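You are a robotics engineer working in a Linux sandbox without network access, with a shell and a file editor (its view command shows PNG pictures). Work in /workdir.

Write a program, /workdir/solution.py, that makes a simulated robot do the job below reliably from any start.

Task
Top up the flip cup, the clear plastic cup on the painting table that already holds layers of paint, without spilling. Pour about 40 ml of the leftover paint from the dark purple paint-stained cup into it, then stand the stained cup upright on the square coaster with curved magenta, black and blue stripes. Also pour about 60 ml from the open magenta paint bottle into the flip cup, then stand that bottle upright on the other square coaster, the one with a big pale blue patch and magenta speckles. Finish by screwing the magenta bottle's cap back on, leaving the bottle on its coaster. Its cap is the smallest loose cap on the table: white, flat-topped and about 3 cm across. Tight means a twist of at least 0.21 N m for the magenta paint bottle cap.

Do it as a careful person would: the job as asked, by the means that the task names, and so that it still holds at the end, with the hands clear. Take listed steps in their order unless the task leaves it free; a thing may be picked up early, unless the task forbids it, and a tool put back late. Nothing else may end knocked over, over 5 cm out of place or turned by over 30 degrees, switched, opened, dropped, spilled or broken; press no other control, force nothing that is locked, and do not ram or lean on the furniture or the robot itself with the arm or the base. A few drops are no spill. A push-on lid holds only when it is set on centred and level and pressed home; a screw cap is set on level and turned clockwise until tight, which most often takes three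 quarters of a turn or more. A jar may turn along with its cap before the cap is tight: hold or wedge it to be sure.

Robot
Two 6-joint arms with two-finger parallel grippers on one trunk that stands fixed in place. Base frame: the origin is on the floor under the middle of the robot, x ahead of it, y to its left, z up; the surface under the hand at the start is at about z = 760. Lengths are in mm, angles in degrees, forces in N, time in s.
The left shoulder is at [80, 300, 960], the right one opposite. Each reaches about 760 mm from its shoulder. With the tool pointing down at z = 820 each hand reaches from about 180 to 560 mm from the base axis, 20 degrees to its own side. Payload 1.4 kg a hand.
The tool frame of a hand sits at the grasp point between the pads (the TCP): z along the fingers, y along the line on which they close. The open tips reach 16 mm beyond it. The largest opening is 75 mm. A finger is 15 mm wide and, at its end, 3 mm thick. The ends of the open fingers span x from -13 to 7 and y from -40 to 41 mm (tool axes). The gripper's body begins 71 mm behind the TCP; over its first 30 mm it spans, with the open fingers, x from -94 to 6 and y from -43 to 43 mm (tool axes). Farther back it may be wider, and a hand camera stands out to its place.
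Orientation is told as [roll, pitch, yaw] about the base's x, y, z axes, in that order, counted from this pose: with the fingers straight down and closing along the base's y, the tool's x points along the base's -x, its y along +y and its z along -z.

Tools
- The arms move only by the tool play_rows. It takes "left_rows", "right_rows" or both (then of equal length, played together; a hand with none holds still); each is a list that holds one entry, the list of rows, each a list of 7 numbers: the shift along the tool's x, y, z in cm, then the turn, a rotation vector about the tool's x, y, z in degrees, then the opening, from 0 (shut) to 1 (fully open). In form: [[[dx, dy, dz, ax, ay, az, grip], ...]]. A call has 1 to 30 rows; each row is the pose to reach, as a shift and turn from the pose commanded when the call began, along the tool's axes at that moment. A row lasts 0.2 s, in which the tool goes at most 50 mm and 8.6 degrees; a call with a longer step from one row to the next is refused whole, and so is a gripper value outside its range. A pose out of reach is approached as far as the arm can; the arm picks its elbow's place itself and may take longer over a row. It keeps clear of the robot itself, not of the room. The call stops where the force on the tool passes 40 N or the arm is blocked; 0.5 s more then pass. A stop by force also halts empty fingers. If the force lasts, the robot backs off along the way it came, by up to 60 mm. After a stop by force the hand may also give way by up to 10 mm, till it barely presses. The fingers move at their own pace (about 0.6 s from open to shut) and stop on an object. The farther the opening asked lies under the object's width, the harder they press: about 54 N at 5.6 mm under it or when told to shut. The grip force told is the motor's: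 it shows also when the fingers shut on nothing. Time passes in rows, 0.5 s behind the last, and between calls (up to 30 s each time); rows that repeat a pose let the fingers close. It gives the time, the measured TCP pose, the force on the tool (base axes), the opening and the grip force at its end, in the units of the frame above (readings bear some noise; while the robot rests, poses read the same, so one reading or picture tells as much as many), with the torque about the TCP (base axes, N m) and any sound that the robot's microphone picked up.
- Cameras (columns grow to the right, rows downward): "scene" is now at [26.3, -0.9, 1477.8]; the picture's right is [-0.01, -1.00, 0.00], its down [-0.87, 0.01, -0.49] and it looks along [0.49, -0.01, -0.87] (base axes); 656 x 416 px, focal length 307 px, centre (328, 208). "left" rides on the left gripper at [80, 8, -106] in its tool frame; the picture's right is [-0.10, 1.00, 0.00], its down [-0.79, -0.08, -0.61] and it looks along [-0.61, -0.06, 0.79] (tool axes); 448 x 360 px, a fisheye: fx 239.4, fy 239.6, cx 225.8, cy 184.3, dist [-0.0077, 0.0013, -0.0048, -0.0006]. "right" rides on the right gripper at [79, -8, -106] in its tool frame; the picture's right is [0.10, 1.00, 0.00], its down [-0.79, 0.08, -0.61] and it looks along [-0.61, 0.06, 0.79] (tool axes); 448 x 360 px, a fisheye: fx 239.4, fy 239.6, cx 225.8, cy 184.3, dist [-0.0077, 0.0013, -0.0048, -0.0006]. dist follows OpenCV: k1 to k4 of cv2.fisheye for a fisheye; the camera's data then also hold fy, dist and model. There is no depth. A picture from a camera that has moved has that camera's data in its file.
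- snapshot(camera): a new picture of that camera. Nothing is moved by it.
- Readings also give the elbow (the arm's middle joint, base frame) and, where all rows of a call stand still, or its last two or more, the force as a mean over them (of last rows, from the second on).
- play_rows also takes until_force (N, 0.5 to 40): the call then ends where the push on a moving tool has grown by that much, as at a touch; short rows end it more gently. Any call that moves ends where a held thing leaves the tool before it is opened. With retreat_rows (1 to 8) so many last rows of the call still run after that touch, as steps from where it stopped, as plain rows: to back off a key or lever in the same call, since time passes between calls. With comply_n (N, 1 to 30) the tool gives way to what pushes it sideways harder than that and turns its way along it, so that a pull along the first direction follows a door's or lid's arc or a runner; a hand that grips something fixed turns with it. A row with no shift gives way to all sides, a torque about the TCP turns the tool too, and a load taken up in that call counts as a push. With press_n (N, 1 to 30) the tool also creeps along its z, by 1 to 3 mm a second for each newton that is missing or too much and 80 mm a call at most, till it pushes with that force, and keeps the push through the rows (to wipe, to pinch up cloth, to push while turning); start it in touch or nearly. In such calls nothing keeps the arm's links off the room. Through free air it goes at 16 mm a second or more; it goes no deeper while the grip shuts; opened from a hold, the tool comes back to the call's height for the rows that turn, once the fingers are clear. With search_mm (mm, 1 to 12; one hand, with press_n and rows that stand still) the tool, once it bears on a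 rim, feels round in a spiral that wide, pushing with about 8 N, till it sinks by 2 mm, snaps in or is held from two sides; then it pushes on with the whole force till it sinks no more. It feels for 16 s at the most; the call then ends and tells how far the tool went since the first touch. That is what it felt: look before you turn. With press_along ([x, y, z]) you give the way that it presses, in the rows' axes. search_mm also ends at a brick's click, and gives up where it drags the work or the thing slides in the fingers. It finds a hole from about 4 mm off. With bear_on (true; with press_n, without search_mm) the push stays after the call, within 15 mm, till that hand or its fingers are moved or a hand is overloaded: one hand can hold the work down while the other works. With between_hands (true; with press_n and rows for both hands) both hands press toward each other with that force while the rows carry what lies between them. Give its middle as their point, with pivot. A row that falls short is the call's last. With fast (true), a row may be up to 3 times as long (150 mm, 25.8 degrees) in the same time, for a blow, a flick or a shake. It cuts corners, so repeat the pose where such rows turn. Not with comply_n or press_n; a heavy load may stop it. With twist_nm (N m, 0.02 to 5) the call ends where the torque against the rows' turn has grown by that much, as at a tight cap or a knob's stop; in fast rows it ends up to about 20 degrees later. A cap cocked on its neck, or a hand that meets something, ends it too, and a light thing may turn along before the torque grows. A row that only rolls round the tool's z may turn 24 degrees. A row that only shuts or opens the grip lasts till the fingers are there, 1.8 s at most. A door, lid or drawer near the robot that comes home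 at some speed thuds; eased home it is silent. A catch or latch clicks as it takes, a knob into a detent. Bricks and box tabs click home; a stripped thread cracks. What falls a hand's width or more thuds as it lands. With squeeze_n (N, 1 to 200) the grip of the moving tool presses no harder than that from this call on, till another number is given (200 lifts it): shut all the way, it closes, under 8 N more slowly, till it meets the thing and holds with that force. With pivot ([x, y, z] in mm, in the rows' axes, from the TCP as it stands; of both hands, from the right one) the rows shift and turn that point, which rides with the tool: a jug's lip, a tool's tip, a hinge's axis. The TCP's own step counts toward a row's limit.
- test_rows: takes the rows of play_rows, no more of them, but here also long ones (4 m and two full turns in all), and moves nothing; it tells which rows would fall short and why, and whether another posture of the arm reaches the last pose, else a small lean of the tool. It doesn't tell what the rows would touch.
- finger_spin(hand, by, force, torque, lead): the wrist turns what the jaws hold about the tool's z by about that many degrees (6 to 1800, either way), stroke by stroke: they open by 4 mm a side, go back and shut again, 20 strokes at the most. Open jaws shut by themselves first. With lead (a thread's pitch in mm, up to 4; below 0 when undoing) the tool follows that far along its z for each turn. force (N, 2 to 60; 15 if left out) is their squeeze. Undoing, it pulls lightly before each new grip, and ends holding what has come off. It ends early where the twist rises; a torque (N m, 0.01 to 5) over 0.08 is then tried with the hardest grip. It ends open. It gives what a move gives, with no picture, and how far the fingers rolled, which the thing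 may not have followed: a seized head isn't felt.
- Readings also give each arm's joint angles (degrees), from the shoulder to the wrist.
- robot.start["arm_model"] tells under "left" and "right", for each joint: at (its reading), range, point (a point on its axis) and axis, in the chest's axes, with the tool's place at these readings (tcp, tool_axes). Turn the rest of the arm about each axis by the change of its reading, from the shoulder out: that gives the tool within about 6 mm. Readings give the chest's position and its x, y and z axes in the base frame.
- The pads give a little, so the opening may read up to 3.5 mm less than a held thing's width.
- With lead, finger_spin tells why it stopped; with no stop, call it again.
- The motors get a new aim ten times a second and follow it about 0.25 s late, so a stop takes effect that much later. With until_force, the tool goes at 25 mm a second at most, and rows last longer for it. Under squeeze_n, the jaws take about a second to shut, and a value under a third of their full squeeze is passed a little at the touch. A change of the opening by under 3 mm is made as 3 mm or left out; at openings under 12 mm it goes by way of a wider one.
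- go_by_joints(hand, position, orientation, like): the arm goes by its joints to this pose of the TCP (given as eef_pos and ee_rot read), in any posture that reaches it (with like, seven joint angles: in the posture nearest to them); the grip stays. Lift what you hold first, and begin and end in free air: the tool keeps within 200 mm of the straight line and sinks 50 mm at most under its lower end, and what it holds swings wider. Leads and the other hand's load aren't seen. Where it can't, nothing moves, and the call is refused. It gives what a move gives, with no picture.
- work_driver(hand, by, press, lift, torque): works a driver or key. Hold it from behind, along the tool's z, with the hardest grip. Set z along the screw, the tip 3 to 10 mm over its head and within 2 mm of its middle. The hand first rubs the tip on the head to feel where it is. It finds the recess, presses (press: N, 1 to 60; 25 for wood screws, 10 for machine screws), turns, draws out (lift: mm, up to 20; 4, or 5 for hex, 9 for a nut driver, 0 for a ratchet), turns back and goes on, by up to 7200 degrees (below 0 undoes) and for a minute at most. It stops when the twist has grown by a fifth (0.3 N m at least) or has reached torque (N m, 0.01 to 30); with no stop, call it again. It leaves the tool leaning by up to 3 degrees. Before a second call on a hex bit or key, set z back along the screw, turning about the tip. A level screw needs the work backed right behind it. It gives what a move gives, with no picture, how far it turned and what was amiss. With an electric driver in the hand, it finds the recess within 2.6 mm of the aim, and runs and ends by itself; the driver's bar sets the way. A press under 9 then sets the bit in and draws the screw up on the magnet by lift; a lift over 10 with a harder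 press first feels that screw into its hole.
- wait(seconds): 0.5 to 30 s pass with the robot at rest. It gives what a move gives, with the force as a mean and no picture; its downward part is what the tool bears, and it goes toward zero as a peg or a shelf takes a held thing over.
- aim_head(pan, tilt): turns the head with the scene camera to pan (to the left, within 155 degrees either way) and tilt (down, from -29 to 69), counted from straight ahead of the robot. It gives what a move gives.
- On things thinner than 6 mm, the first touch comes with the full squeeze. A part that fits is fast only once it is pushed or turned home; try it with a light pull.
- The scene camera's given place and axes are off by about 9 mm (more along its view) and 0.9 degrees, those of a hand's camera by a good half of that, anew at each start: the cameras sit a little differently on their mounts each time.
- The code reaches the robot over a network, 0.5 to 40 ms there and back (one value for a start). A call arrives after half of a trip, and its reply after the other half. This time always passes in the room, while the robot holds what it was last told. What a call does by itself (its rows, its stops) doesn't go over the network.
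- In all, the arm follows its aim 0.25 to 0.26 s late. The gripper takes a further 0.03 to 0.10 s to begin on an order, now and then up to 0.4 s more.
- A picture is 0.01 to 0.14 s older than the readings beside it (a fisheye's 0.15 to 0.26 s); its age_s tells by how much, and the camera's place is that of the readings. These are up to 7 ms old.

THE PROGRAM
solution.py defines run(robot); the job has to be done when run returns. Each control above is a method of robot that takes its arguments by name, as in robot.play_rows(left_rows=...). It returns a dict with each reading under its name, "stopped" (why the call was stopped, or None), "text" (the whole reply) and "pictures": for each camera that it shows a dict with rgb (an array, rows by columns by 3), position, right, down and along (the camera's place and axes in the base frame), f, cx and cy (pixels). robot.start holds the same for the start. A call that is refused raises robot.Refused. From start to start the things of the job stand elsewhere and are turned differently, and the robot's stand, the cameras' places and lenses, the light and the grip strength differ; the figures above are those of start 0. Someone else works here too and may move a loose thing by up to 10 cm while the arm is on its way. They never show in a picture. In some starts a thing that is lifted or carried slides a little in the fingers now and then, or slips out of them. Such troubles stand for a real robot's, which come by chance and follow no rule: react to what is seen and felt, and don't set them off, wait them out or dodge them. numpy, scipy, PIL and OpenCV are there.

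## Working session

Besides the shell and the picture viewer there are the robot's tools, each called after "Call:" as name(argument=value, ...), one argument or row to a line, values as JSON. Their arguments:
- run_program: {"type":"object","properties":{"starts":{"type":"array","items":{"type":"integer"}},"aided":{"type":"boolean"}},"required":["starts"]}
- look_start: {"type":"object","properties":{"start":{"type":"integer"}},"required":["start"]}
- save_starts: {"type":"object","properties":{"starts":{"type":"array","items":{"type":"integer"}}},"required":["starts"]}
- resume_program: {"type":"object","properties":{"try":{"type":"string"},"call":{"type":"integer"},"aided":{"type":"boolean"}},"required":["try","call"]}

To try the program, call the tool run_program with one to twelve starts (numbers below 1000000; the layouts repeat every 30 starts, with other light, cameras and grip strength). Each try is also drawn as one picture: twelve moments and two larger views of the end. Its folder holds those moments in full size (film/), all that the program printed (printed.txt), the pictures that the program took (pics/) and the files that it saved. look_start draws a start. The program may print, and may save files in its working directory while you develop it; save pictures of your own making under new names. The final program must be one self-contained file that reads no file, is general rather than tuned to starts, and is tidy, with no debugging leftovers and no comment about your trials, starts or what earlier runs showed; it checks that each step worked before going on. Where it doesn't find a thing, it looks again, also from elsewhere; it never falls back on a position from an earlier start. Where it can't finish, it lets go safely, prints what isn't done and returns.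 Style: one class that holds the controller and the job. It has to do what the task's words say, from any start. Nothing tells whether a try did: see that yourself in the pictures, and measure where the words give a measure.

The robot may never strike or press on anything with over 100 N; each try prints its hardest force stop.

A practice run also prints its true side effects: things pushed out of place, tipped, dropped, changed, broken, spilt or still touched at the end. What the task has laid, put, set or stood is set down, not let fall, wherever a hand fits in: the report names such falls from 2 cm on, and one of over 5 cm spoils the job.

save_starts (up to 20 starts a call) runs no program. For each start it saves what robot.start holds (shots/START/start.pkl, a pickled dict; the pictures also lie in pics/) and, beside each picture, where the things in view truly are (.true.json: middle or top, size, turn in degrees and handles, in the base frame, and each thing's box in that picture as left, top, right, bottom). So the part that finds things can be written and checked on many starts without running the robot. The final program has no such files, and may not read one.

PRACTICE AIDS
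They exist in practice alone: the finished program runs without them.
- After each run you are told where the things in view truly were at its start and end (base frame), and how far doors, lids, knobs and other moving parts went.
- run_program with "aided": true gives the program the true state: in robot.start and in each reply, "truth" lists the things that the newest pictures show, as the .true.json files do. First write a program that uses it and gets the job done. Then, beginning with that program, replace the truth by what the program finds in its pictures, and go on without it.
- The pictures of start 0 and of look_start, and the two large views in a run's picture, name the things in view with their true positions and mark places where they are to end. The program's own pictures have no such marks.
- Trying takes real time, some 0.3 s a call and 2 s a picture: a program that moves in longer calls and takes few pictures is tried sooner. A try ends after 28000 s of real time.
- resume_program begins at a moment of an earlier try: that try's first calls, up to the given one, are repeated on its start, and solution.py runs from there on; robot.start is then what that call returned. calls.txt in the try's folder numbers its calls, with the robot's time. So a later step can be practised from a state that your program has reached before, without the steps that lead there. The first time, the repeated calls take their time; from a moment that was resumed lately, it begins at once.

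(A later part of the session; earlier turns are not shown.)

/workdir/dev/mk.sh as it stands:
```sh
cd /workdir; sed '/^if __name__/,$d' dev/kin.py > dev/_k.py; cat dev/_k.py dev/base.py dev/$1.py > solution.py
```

View /workdir/view/a.png

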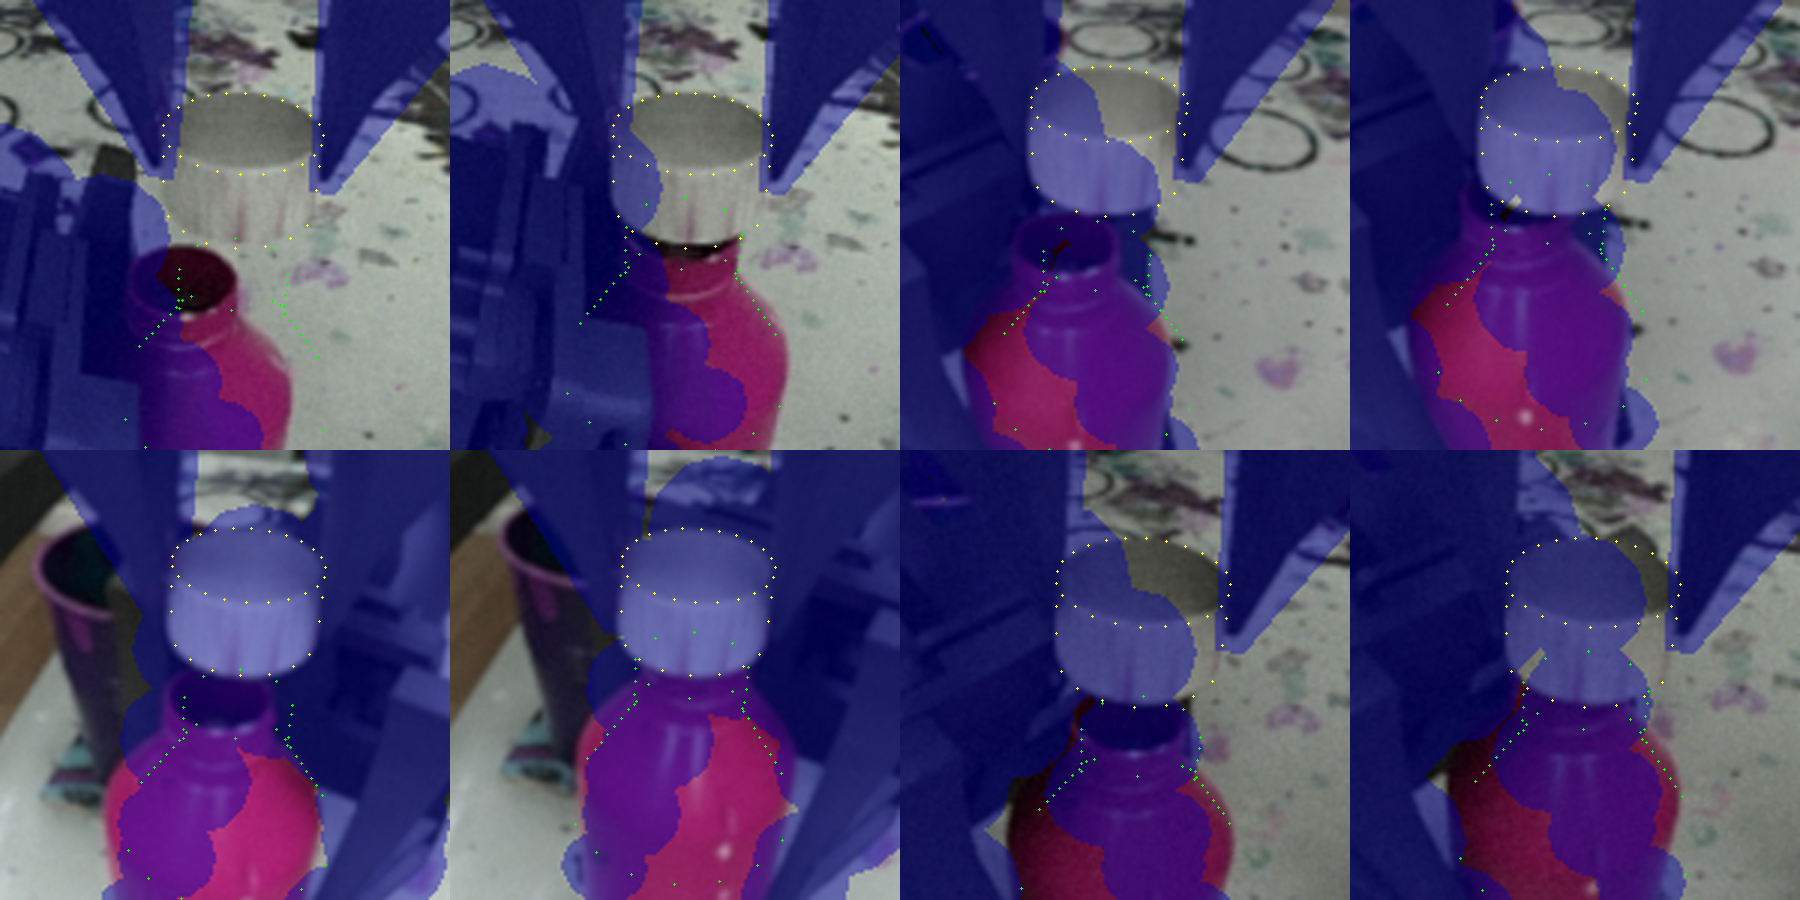

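```bash
cd /workdir; ls; ls src dev runs; wc -l src/*; cat src/mk.sh; cat src/1_geometry.py
```

```text
__pycache__
dev
pics
runs
shots
solution.py
src
start0
view
dev:
_k.py
ba.pkl
base.py
c2.py
crop.py
e1.py
e2.py
e3.py
e4.py
e5.py
e6.py
e7.py
e8.py
e9.py
fake.py
kin.py
lay.py
lg.sh
lv.py
m2.py
mk.sh
mont.py
ov.py
sv.py
t1.py
t10.py
t11.py
t12.py
t13.py
t14.py
t15.py
t16.py
t17.py
t18.py
t19.py
t2.py
t20.py
t21.py
t22.py
t23.py
t24.py
t25.py
t26.py
t27.py
t28.py
t29.py
t3.py
t30.py
t31.py
t4.py
t5.py
t5h.py
t6.py
t7.py
t8.py
t9.py
vis.py

runs:
002_start0
003_start0
004_start0
005_start0
006_start0
007_start0
008_start0
009_start0
010_start0
011_start0
012_start1
012_start2
012_start3
012_start4
013_start4
013_start5
014_start4
015_start0
015_start1
015_start13
015_start14
015_start15
015_start16
015_start18
015_start2
015_start6
015_start7
015_start8
015_start9
016_start1
017_start0
017_start1
017_start2
017_start3
018_start0
019_start0
019_start1
019_start2
019_start3

src:
1_geometry.py
2_vision.py
3_control.py
4_find.py
5_handle.py
6_pour.py
7_cap.py
8_job.py
dbg.py
dbg_body.py
dbg_survey.py
mk.sh
  286 src/1_geometry.py
  242 src/2_vision.py
  400 src/3_control.py
  123 src/4_find.py
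  144 src/5_handle.py
  102 src/6_pour.py
  102 src/7_cap.py
   35 src/8_job.py
   68 src/dbg.py
   15 src/dbg_body.py
   19 src/dbg_survey.py
    1 src/mk.sh
 1537 total
cd /workdir/src; if [ "$1" = final ]; then cat [0-9]_*.py > ../solution.py; else cat [0-9]_*.py ${1:-dbg}.py > ../solution.py; fi; python3 -m py_compile ../solution.py
"""Top up the flip cup from the stained cup and the magenta bottle, then cap the bottle.

Lengths are in mm and angles in degrees.  The arms' readings are corrected by matching the
hand cameras' view of the table cloth against the scene camera's; things are found by
fitting their outlines to the pictures; the free hand watches the paint level in each pour.
"""
import itertools
import time
from types import SimpleNamespace

import cv2
import numpy as np
from scipy.spatial.transform import Rotation

TABLE = 760.0
UP = np.array([0.0, 0.0, 1.0])
SIGN = {'left': 1, 'right': -1}
OTHER = {'left': 'right', 'right': 'left'}

# The arm: base turn, shoulder, elbow, wrist pitch, wrist yaw, wrist roll.
TOOL_DOWN = np.diag([-1.0, 1.0, -1.0])
UPPER_ARM, FOREARM, WRIST_LINK, ELBOW_ZERO = 264.0, 252.25, 73.9, 13.75
WRIST = np.array([-44.0, 0.0, -166.5])
JOINT_RANGE = np.array([[-148, 173], [-88, 118], [2, 175], [-88, 88], [2, 178], [-118, 118]])
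JOINT_FRICTION = np.array([0.17, 0.66, 0.38, 0.27, 0.32, 0.3])
FINGERTIP = np.array([7.0, 38.6, 13.0])

# Calibration of one arm: joint offsets, their part that varies with posture, shift of the
# arm's base, shift and turn of the hand camera; and that of the scene camera.
OFFSET, DRIFT, SHIFT, MOUNT = slice(0, 6), slice(6, 12), slice(12, 15), slice(15, 21)
ARM_SPREAD = np.array([0.7, 0.8, 0.8, 3.5, 3.0, 3.0, 0.1, 0.12, 0.15, 0.25, 0.25, 0.25,
                       10, 10, 8, 4.5, 4.5, 4.5, 0.35, 0.35, 0.35])
SCENE_SPREAD = np.array([4.5, 4.5, 7.0, 0.5, 0.5, 0.5])
PART = {'scene': slice(0, 6), 'left': slice(6, 27), 'right': slice(27, 48)}

# Round things as (height, radius) pairs.
CUP_SHAPE = np.array([(0, 28), (63, 37.7), (80, 39.5), (119, 44), (122.5, 46)])
FLIP_SHAPE = np.array([(0, 28), (63, 37.7), (80, 39.5), (119, 44), (121.5, 47)])
BOTTLE_SHAPE = np.array([(0, 28.5), (127, 28.5), (156, 12.5), (170, 12.5)])
SHOULDER, MOUTH = BOTTLE_SHAPE[1, 0], BOTTLE_SHAPE[-1, 0]
CAP_SHAPE = np.array([(0, 15.7), (17, 15.7)])
COASTER_SHAPE = np.array([(0, 62), (7, 62)])
SHAPES = {'cup': CUP_SHAPE, 'flip cup': FLIP_SHAPE, 'bottle': BOTTLE_SHAPE,
          'neck': BOTTLE_SHAPE[1:] - [SHOULDER, 0], 'cap': CAP_SHAPE,
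          'striped coaster': COASTER_SHAPE, 'pale coaster': COASTER_SHAPE}

# The coasters' faces in 1 cm cells, from pale blue (0) over grey or black (2) to magenta (9).
PATTERNS = {
    'striped coaster': ('2353241111', '4443154344', '5320023320', '1123332000', '1478775201',
                        '2678888423', '2323588524', '1123258624', '0455427854', '2411425775'),
    'pale coaster': ('1137886564', '0013674674', '0101344784', '1100245686', '1000122367',
                     '2000001136', '4000100025', '3000000025', '1210000025', '2431101212')}

GOOD_MATCH = {'cup': 0.52, 'flip cup': 0.33, 'bottle': 0.48, 'neck': 0.4, 'cap': 0.48,
              'striped coaster': 0.8, 'pale coaster': 0.8}
WORKSPACE = np.array([500.0, 20.0, TABLE]), (290, 420)

HAND_SPHERES = 27
POUR_GAP = 20
POUR_TILTS = {'cup': (60, 72, 84, 94, 104), 'bottle': (55, 70, 84, 96, 108)}
CUP_WALL = 0.7
LEVELS = np.arange(40, 115, 0.2)
USUAL_LEVEL, SKIN_HEIGHT = 58.0, 1.2
TIGHTENING_TWIST = 0.3

# How each thing is taken: pitch and roll of the tool, azimuths to choose from, the TCP's way
# in as (back, up) from the thing's foot, the opening, the squeeze, and the width it must have.
GRASPS = {
    'cup': SimpleNamespace(pitch=42, roll=180, azimuths=range(-135, -20, 8), opening=1.0,
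                           way=((70, 135), (70, 37), (1, 35)), squeeze=25, widths=(56, 71)),
    'bottle': SimpleNamespace(pitch=12, roll=0, azimuths=range(-45, 85, 8), opening=1.0,
                              way=((90, 108), (0, 105)), squeeze=30, widths=(50, 61)),
    'cap': SimpleNamespace(pitch=65, roll=0, azimuths=range(-70, 115, 8), opening=0.75,
                           way=((4, 100), (4, 46), (4, 21)), squeeze=30, widths=(26, 35))}
STEADYING_GRASP = SimpleNamespace(pitch=20, roll=0, azimuths=range(-135, 30, 8), opening=1.0,
                                  way=((85, 85), (4, 68)), squeeze=40, widths=(50, 61))


def turn(vector):
    """Rotation matrix of a rotation vector."""
    return cv2.Rodrigues(np.radians(np.asarray(vector, float)))[0]


def turn_vector(matrix):
    return Rotation.from_matrix(matrix).as_rotvec(degrees=True)


def turn_onto(a, b):
    """The least rotation that takes direction a to direction b."""
    axis = np.cross(a, b)
    sine = np.linalg.norm(axis)
    return turn(axis / max(sine, 1e-9) * np.degrees(np.arctan2(sine, a @ b)))


def heading(azimuth):
    return np.array([np.cos(np.radians(azimuth)), np.sin(np.radians(azimuth)), 0.0])


def ring(count):
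    return np.array([heading(360 * k / count) for k in range(count)])


def attitude(azimuth, pitch, roll=0):
    """Tool axes for fingers that point along an azimuth, pitched down from the horizontal."""
    return turn([0, 0, azimuth]) @ turn([0, pitch - 90, 0]) @ TOOL_DOWN @ turn([0, 0, roll])


def skeleton(side, q):
    """The arm's joint centres from shoulder to wrist, and the tool's place and axes."""
    sign = SIGN[side]
    base = turn([0, 0, -sign * q[0]])
    upper = 90 - q[1]
    fore = upper - q[2] + ELBOW_ZERO
    pitch = q[3] + ELBOW_ZERO - fore
    slopes = np.radians([0, upper, fore, -pitch])
    links = np.c_[np.cos(slopes), np.zeros(4), np.sin(slopes)]
    links *= np.array([20, UPPER_ARM, FOREARM, WRIST_LINK])[:, None]
    joints = [60, 300 * sign, 960] + np.cumsum(links, 0) @ base.T
    axes = (base @ turn([0, pitch - 90, 0]) @ TOOL_DOWN
            @ turn([-sign * (q[4] - 90), 0, 0]) @ turn([0, 0, -sign * q[5]]))
    return joints, joints[3] - axes @ WRIST, axes


def forward(side, q):
    return skeleton(side, q)[1:]


def inverse(side, place, axes):
    """Joint angles for a tool pose; beyond reach the elbow angle falls below its range."""
    sign = SIGN[side]
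    wrist = place + axes @ WRIST - [60, 300 * sign, 960]
    azimuth = np.degrees(np.arctan2(wrist[1], wrist[0]))
    local = turn([0, 0, -azimuth]) @ axes
    z = local[:, 2]
    pitch = np.arctan2(-z[2], z[0])
    x = np.array([-np.sin(pitch), 0, -np.cos(pitch)])
    y = np.array([z[1] * x[2], z[2] * x[0] - z[0] * x[2], -z[1] * x[0]])
    roll = np.arctan2(local[:, 0] @ y, local[:, 0] @ x)
    out = np.hypot(wrist[0], wrist[1]) - 20 - WRIST_LINK * np.cos(pitch)
    high = wrist[2] + WRIST_LINK * np.sin(pitch)
    cosine = (out ** 2 + high ** 2 - UPPER_ARM ** 2 - FOREARM ** 2) / (2 * UPPER_ARM * FOREARM)
    bend = np.arccos(max(cosine, -1)) if cosine < 1 else 1 - cosine
    upper = np.arctan2(high, out) + np.arctan2(FOREARM * np.sin(bend),
                                               UPPER_ARM + FOREARM * np.cos(bend))
    q = np.degrees([0, -upper, bend, pitch + upper - bend,
                    sign * np.arcsin(np.clip(z[1], -1, 1)), -sign * roll])
    return q + [-sign * azimuth, 90, ELBOW_ZERO, -ELBOW_ZERO, 90, 0]


def joint_margin(q):
    """Least angle that is left to a joint's stop or to the stretched elbow."""
    q = np.atleast_2d(q)
    return min((q - JOINT_RANGE[:, 0]).min(), (JOINT_RANGE[:, 1] - q).min(),
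               (q[:, 2].min() - ELBOW_ZERO - 14) / 2)


def straight(start, end):
    """Closely spaced poses on the straight way from one pose to another."""
    shift, rotation = end[0] - start[0], turn_vector(start[1].T @ end[1])
    count = int(max(np.linalg.norm(shift) / 15, np.linalg.norm(rotation) / 4)) + 1
    return [(start[0] + shift * k / count, start[1] @ turn(rotation * k / count))
            for k in range(1, count + 1)]


def to_pixels(view, rays):
    """Pixels of directions given in the camera's axes."""
    if view.lens is None:
        return rays[..., :2] / np.maximum(rays[..., 2:], 1e-3) * view.focal + view.centre
    radius = np.maximum(np.hypot(rays[..., 0], rays[..., 1]), 1e-9)
    angle = np.minimum(np.arctan2(radius, rays[..., 2]), 1.5)
    scale = angle * np.polyval(view.lens, angle ** 2) / radius
    return rays[..., :2] * scale[..., None] * view.focal + view.centre


def project(view, points):
    return to_pixels(view, (points - view.place) @ view.axes)


def to_rays(view, pixels):
    """Directions of pixels, in the camera's axes."""
    flat = (pixels - view.centre) / view.focal
    if view.lens is None:
        return np.concatenate([flat, np.ones_like(flat[..., :1])], -1)
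    radius = np.maximum(np.linalg.norm(flat, axis=-1, keepdims=True), 1e-9)
    angle = radius
    for _ in range(4):
        angle = radius / np.polyval(view.lens, angle ** 2)
    return np.concatenate([flat * np.sin(angle) / radius, np.cos(angle)], -1)


def on_table(view, pixels):
    rays = to_rays(view, pixels) @ view.axes.T
    return view.place + rays * (TABLE - view.place[2]) / np.minimum(rays[..., 2:], -1e-3)


def sample(image, pixels, smoothing=cv2.INTER_LINEAR):
    """Values of an image at an array of pixels; zero outside."""
    grid = np.clip(pixels, -9, 999).astype(np.float32).reshape(-1, 2)
    padded = np.zeros((-(-len(grid) // 512) * 512, 2), np.float32)
    padded[:len(grid)] = grid
    values = cv2.remap(image, padded.reshape(-1, 512, 2), None, smoothing)
    return values.reshape(len(padded), -1)[:len(grid)].reshape(pixels.shape[:-1] + image.shape[2:])


def hide(mask, view, points):
    """Clear the part of a mask that a convex body covers."""
    points = points[(points - view.place) @ view.axes[:, 2] > 5]
    if len(points) > 2:
        hull = cv2.convexHull(np.clip(project(view, points), -999, 1999).astype(np.int32))
        cv2.fillConvexPoly(mask, hull, 0)


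def blur(image, sigma):
    return cv2.GaussianBlur(image, (0, 0), sigma)


def texture(rgb):
    """Band-passed half-size picture that does not depend on exposure."""
    small = cv2.resize(rgb, None, fx=0.5, fy=0.5, interpolation=cv2.INTER_AREA)
    small = np.log(small.astype(np.float32) + 20)
    return blur(small, 0.7) - blur(small, 4)


def match_cloth(view, scene, search, half=9):
    """Pairs of pixels that show the same spot of the table in a hand's and the scene view."""
    height, width = view.rgb.shape[:2]
    grid = np.dstack(np.meshgrid(np.arange(width), np.arange(height))).astype(float)
    spots = on_table(view, grid)
    pixels = project(scene, spots)
    usable = (sample(scene.cloth, pixels) > 0.5) & (view.open > 0.5)
    usable &= np.linalg.norm(spots - view.place, axis=-1) < 7 * (view.place[2] - TABLE)
    seen = texture(view.rgb)
    expected = texture(sample(scene.rgb, pixels, cv2.INTER_CUBIC))
    expected = cv2.copyMakeBorder(expected, *[search] * 4, cv2.BORDER_CONSTANT, value=0)
    pairs = []
    for y, x in itertools.product(range(half, height // 2 - half, half - 1),
                                  range(half, width // 2 - half, half - 1)):
        patch = seen[y - half:y + half + 1, x - half:x + half + 1]
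        if usable[2 * (y - half):2 * (y + half), 2 * (x - half):2 * (x + half)].mean() < 0.7:
            continue
        around = expected[y - half:y + half + 1 + 2 * search, x - half:x + half + 1 + 2 * search]
        likeness = cv2.matchTemplate(around, patch, cv2.TM_CCOEFF_NORMED)
        _, best, _, (i, j) = cv2.minMaxLoc(likeness)
        if best < 0.6 or patch.std() < 0.015 or not (0 < i < 2 * search and 0 < j < 2 * search):
            continue
        n = likeness[j - 1:j + 2, i - 1:i + 2].astype(float)
        mixed = (n[0, 2] + n[2, 0] - n[0, 0] - n[2, 2]) / 4
        bend = np.array([[2 * best - n[1, 0] - n[1, 2], mixed],
                         [mixed, 2 * best - n[0, 1] - n[2, 1]]])
        if np.linalg.eigvalsh(bend)[0] > 0.015:
            peak = np.linalg.solve(bend, [n[1, 2] - n[1, 0], n[2, 1] - n[0, 1]]) / 2
            pairs.append([x, y, *(peak + [x + i - search, y + j - search])])
    pairs = 2 * np.reshape(pairs, (-1, 4)) + 0.5
    return pairs[:, :2], project(scene, on_table(view, pairs[:, 2:]))


def arm_spheres(side, joints, place, axes, width):
    """Spheres (centre, radius) that cover the hand, its camera and the arm."""
    half = width / 2
    hand = [(x, sign * (half + y), z, radius) for sign in (-1, 1) for x, y, z, radius in (
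        (-3, 1, 7, 8), (-6, 3, -14, 11), (-28, 2, -18, 8), (-6, 10, -44, 14),
        (-42, 8, -42, 13), (-76, 5, -56, 11))]
    hand += [(x, y, -86, 17) for x in (-78, -44, -10) for y in (-28, 0, 28)]
    hand += [(-44, 0, z, 35) for z in (-122, -152, -180)]
    hand += [(28, 0, -100, 9), (52, 0, -103, 9), (80, 8 * SIGN[side], -106, 22)]
    hand = np.array(hand, float)
    hand[:, :3] = place + hand[:, :3] @ axes.T
    links = [np.c_[np.linspace(joints[k], joints[k + 1], count), np.full(count, radius)]
             for k, count, radius in ((0, 4, 48), (1, 7, 42), (2, 3, 38))]
    return np.vstack([hand] + links)


def skin(shape):
    """Points all over a round thing, in its own axes."""
    heights = np.unique(np.r_[shape[:, 0], np.arange(0, shape[-1, 0], 16)])
    return np.vstack([ring(15) * np.interp(z, *shape.T) + z * UP for z in heights])


def distance_to(shape, points):
    """Distance of points from an upright round thing at the origin; negative inside."""
    radius = np.maximum(np.interp(points[..., 2] - 8, *shape.T),
                        np.interp(points[..., 2] + 8, *shape.T))
    aside, above = np.hypot(points[..., 0], points[..., 1]) - radius, points[..., 2] - shape[-1, 0]
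    return (np.hypot(np.maximum(aside, 0), np.maximum(above, 0))
            + np.minimum(np.maximum(aside, above), 0))
```

```bash
cd /workdir; cat src/2_vision.py
```

```text
def edge_field(view, sigma):
    """Strength and doubled direction of the colour edges in a view."""
    if sigma not in view.edges:
        image = np.log(view.rgb.astype(np.float32) + 25)
        grey = image.mean(-1, keepdims=True)
        image = blur(grey + 1.5 * blur(image - grey, 0.6), 0.6 * sigma)
        dx, dy = (cv2.Sobel(image, cv2.CV_32F, a, 1 - a, scale=0.125) for a in (1, 0))
        field = np.dstack([(dx * dx - dy * dy).sum(-1), 2 * (dx * dy).sum(-1)])
        energy = np.linalg.norm(field, axis=-1, keepdims=True)
        floor = 1.5 * np.median(energy)
        if sigma < 1:
            field = field / (energy + floor) ** 0.75 / (8 * floor) ** 0.25
        else:
            field = field / (energy + floor)
        view.edges[sigma] = blur(field, 0.8 * sigma)
    return view.edges[sigma]


def outline(shape, eyes):
    """Points, directions and weights of a round thing's outline as seen from several places."""
    height = shape[-1, 0]
    reach = np.hypot(eyes[:, :1], eyes[:, 1:2])
    levels = (np.arange(12) + 0.5) / 12 * height if height > 30 else np.array([5.0, 11.0])
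    radii = np.interp(levels, *shape.T)
    slopes = (np.interp(levels + 2, *shape.T) - np.interp(levels - 2, *shape.T)) / 4
    cosines = (radii + slopes * (eyes[:, 2:] - levels)) / reach
    sides = np.arccos(np.clip(cosines, -1, 1))
    rim = np.linspace(-np.pi, np.pi, 24 if shape[-1, 1] > 15 else 8, endpoint=False)
    foot = np.linspace(-1.1, 1.1, 7)
    rings = np.r_[rim, foot]
    angles = np.c_[sides, -sides, np.tile(rings, (len(eyes), 1))]
    angles += np.arctan2(eyes[:, 1:2], eyes[:, :1])
    outward = np.dstack([np.cos(angles), np.sin(angles), np.zeros_like(angles)])
    radii = np.r_[radii, radii, np.full(len(rim), shape[-1, 1]), np.full(len(foot), shape[0, 1])]
    levels = np.r_[levels, levels, np.full(len(rim), height), np.zeros(len(foot))]
    points = outward * radii[:, None] + levels[:, None] * UP
    directions = outward[..., [1, 0, 2]] * [-1, 1, 0]
    count = 2 * len(slopes)
    directions[:, :count] = outward[:, :count] * np.r_[slopes, slopes][:, None] + UP
    seen = np.abs(cosines) < 0.93
    weights = np.c_[seen, seen, (eyes[:, 2:] > height) | (np.abs(rim) < 1.3),
                    np.repeat(seen[:, :1], len(foot), 1)]
    return points, directions, weights


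def paint_map(view, name):
    """How much each pixel has the colour of the bottle or of the stained cup."""
    red, green, blue = np.moveaxis(blur(view.rgb.astype(np.float32), 0.8), -1, 0)
    total = red + green + blue + 30
    if name != 'cup':
        tint = np.minimum(np.minimum(red - green, 2 * (red - blue)), 3 * (blue - green)) / total
        return np.clip(tint * 12 - 0.6, 0, 1)
    dark = np.clip((0.55 - green / np.percentile(green, 70)) * 5, 0, 1)
    return dark * np.clip((blue - red) / total * 10 + 0.6, 0, 1)


def likeness(name, view, feet, axes, mask, sigma):
    """Match and visible share of a round thing at each of many poses in one view."""
    shape = SHAPES[name]
    height, radius = shape[-1]
    eyes = np.einsum('ni,nij->nj', view.place - feet, axes)
    toward = eyes[:, None] * [1, 1, 0] / np.hypot(eyes[:, :1], eyes[:, 1:2])[..., None]
    circle = ring(24)[None]

    def pixels_of(local):
        return project(view, feet[:, None] + local @ axes.transpose(0, 2, 1))

    def mean_of(values, pixels, weights=1, slack=1):
        visible = weights * sample(mask, pixels)
        return (values * visible).sum(1) / (visible.sum(1) + slack)

    def edges_along(points, directions, weights=1):
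        pixels = pixels_of(points)
        x, y = np.moveaxis(pixels_of(points + directions) - pixels, -1, 0)
        normals = np.dstack([y * y - x * x, -2 * x * y]) / (x * x + y * y + 1e-9)[..., None]
        return mean_of((sample(edge_field(view, sigma), pixels) * normals).sum(-1), pixels, weights, 4)

    def across(*offsets):
        levels = np.linspace(0.1, 0.9, 6)[:, None] * height
        return pixels_of(np.concatenate(
            [np.cross(UP, toward) * (share * np.interp(levels, *shape.T) + extra) + levels * UP
             for share, extra in offsets], 1))

    points, directions, weights = outline(shape, eyes)
    match = edges_along(points, directions, weights)
    grey = np.log(blur(view.rgb.mean(-1, dtype=np.float32), 0.6 * sigma) + 15)
    if name == 'cap':
        middle, inner, outer = (sample(grey, pixels_of(circle * r + height * UP))
                                for r in (7, 12.5, 18.5))
        side = sample(grey, pixels_of(points[:, -7:] + 8 * UP))
        uneven = np.c_[middle, inner].std(1, keepdims=True)
        step = (inner - outer) / (0.03 + 2 * uneven)
        step = np.maximum(np.tanh(step), 0.4 * np.tanh(-step)).mean(1)
        shaded = np.tanh((middle.mean(1, keepdims=True) - side) / (0.06 + 2 * uneven)).mean(1)
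        match = np.sqrt(np.maximum(match, 0) * step * (0.6 + 0.4 * shaded))
    elif name == 'flip cup':
        paint = circle * (np.interp(view.level, *shape.T) - CUP_WALL) + view.level * UP
        rim, wall = pixels_of(circle * radius + height * UP), across((-0.6, 0), (0.6, 0))
        outward = rim - rim.mean(1, keepdims=True)
        outward *= (1.5 + sigma) / (np.linalg.norm(outward, axis=-1, keepdims=True) + 1e-9)
        ridge = 2 * sample(grey, rim) - sample(grey, rim + outward) - sample(grey, rim - outward)
        dark = np.clip((np.percentile(grey, 70) - 0.7 - sample(grey, wall)) * 5, 0, 1)
        match = (0.6 * match + 0.25 * edges_along(paint, np.cross(UP, circle))
                 + 0.2 * mean_of(np.tanh(10 * ridge), rim) - 0.4 * mean_of(dark, wall))
    else:
        painted = paint_map(view, name)
        inside, outside = across((-0.7, 0), (0, 0), (0.7, 0)), across((-1, -14), (1, 14))
        match = (0.6 * match + 0.4 * mean_of(sample(painted, inside), inside)
                 - 0.24 * mean_of(sample(painted, outside), outside))
    return match, (weights * sample(mask, pixels_of(points))).sum(1) / weights.sum(1)


def joint_likeness(name, views, masks, feet, axes, sigma):
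    """The match over all views, each counted by how much of the thing it shows."""
    total, weight = 0, 0
    for view, mask in zip(views, masks):
        match, share = likeness(name, view, feet, axes, mask, sigma)
        share = np.clip(2 * share - 0.4, 0, 1)
        total, weight = total + match * share, weight + share
    return total / np.maximum(weight, 0.7)


def upright(count):
    return np.broadcast_to(np.eye(3), (count, 3, 3))


def grid_around(centre, reach, step):
    x, y = (np.arange(-r, r + step / 2, step) for r in np.broadcast_to(reach, 2))
    return centre + np.dstack([*np.meshgrid(x, y, indexing='ij'), np.zeros((len(x), len(y)))])


def search_round(name, views, masks, centre, reach, taken=()):
    """Best foot point of an upright round thing near a centre, and its match."""
    feet = grid_around(centre, reach, 3 if name == 'cap' else 5).reshape(-1, 3)
    for foot, radius in taken:
        free = np.linalg.norm((feet - foot)[:, :2], axis=1) > radius
        feet = feet[free] if free.any() else feet
    match = np.concatenate([joint_likeness(name, views, masks, part, upright(len(part)), 1.6)
                            for part in np.array_split(feet, len(feet) // 3000 + 1)])
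    results = []
    for _ in range(3):
        foot = feet[match.argmax()]
        match[np.linalg.norm(feet - foot, axis=1) < 20] = -1
        for step, sigma in ((1.5, 1.0), (0.7, 0.7), (0.25, 0.7)):
            near = grid_around(foot, 3 * step, step).reshape(-1, 3)
            foot = near[joint_likeness(name, views, masks, near, upright(len(near)), sigma).argmax()]
        results.append((foot, joint_likeness(name, views, masks, foot[None], upright(1), 1.0)[0]))
    return max(results, key=lambda result: result[1])


def search_coaster(name, views, masks, centre, reach):
    """Best middle of a coaster near a centre by its pattern of magenta, and its match."""
    step, half = 3, 24
    spots = grid_around(centre, np.add(reach, step * half), step)
    total, weight = 0, 1e-3
    for view, mask in zip(views, masks):
        redness = blur(view.rgb[..., 0].astype(np.float32) - view.rgb[..., 1], 1)
        pixels = project(view, spots + COASTER_SHAPE[-1, 0] * UP)
        values, visible = sample(redness, pixels), sample(mask, pixels)
        if visible.max() > 0.5:
            total = total + (values - np.median(values[visible > 0.5])) * visible
            weight = weight + visible
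    if np.isscalar(total):
        return centre, 0.0
    top_view = blur((total / weight).astype(np.float32), 0.8)
    pattern = np.pad(np.array([list(row) for row in PATTERNS[name]], np.float32) - 2, 1)
    cells = grid_around(np.zeros(3), step * half, step)
    match = np.max([
        cv2.matchTemplate(top_view, sample(pattern, (cells @ turn([0, 0, yaw]))[..., 1::-1] / 9.8 + 5.5),
                          cv2.TM_CCOEFF_NORMED) for yaw in range(0, 360, 6)], 0)
    match *= cv2.blur((weight > 0.5).astype(np.float32), (33, 33))[half:-half, half:-half] > 0.5
    row, column = np.unravel_index(match.argmax(), match.shape)
    return spots[row + half, column + half], float(match.max())


def fit_pose(name, views, masks, pivot, foot, axes, spread):
    """Best pose of a round thing near a guess; spread gives shifts and turns about a pivot."""
    random = np.random.default_rng(0)
    mean, scatter = np.zeros(len(spread)), np.eye(len(spread))
    for sigma in (3.0, 3.0, 1.6, 1.6, 1.0, 1.0, 0.7, 0.7, 0.7):
        trials = random.multivariate_normal(mean, scatter, 500)
        trials[0] = mean
        changes = trials @ spread
        rotations = Rotation.from_rotvec(changes[:, 3:], degrees=True).as_matrix()
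        feet = pivot + changes[:, :3] + rotations @ (foot - pivot)
        match = joint_likeness(name, views, masks, feet, rotations @ axes, sigma)
        best = trials[np.argsort(0.004 * (trials ** 2).sum(1) - match)[:40]]
        mean, scatter = best.mean(0), 1.5 * np.cov(best.T) + 1e-4 * np.eye(len(spread))
    feet, axes = feet[:1], rotations[:1] @ axes
    return feet[0], axes[0], joint_likeness(name, views, masks, feet, axes, 1.0)[0]


def volume_below(level):
    """Millilitres that the flip cup holds up to a height."""
    heights = np.linspace(0, level, 200)
    return np.pi * np.mean((np.interp(heights, *FLIP_SHAPE.T) - CUP_WALL) ** 2) * level / 1000


def make_gauge(view, foot):
    """Pixels of the flip cup's far inner wall by height and angle, and of its surroundings."""
    away = np.degrees(np.arctan2(*(foot - view.place)[1::-1]))
    arc = np.array([heading(away + angle) for angle in np.linspace(-60, 60, 49)])
    radii = np.interp(LEVELS, *FLIP_SHAPE.T) - CUP_WALL
    points = radii[:, None, None] * arc + LEVELS[:, None, None] * UP
    rays = view.place - foot - points
    at_rim = points + rays * (FLIP_SHAPE[-1, 0] - points[..., 2:]) / rays[..., 2:]
    around = np.zeros(view.open.shape, np.uint8)
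    cv2.circle(around, tuple(project(view, foot + 30 * UP).astype(int).tolist()), 75, 1, -1)
    hide(around, view, foot + np.vstack([ring(16) * 40 + z * UP for z in (50, 150)]))
    return SimpleNamespace(
        wall=project(view, foot + points), showing=np.hypot(at_rim[..., 0], at_rim[..., 1]) < 41,
        around=np.argwhere(around * view.open > 0.5)[:, ::-1].astype(float),
        first=detail(view.rgb), creep=np.zeros(2))


def detail(rgb):
    grey = np.log(rgb.mean(-1, dtype=np.float32) + 20)
    return blur(grey, 1) - blur(grey, 4)


def track_creep(gauge, view):
    """Follow the slow creep of the resting camera by the flip cup's surroundings."""
    now, first = detail(view.rgb), sample(gauge.first, gauge.around)
    slope = np.c_[tuple(sample(part, gauge.around) for part in np.gradient(gauge.first)[::-1])]
    for tolerance in np.geomspace(0.05, 0.012, 10):
        error = first - sample(now, gauge.around + gauge.creep)
        weighted = slope.T / (1 + (error / tolerance) ** 2) ** 2
        gauge.creep += np.linalg.solve(weighted @ slope + 1e-6 * np.eye(2), weighted @ error)


def paint_level(gauge, view, lowest, highest):
    """Height at which the far wall changes from paint to bare plastic, and its contrast."""
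    track_creep(gauge, view)
    grey = sample(view.rgb[..., :2].mean(-1, dtype=np.float32), gauge.wall + gauge.creep)
    step = 10
    contrast = np.zeros_like(grey)
    contrast[step:-step] = (grey[2 * step:] - grey[:-2 * step]) * gauge.showing[:-2 * step]
    contrast = blur(contrast, 2).clip(0).sum(1) / (gauge.showing.sum(1) + 6) / np.median(grey[-100:])
    contrast[(LEVELS < lowest) | (LEVELS > highest)] = 0
    peak = (contrast - 0.7 * contrast.max()).clip(0) * (np.abs(LEVELS - LEVELS[contrast.argmax()]) < 4)
    return (peak @ LEVELS + 1e-9 * lowest) / (peak.sum() + 1e-9), contrast.max()
```

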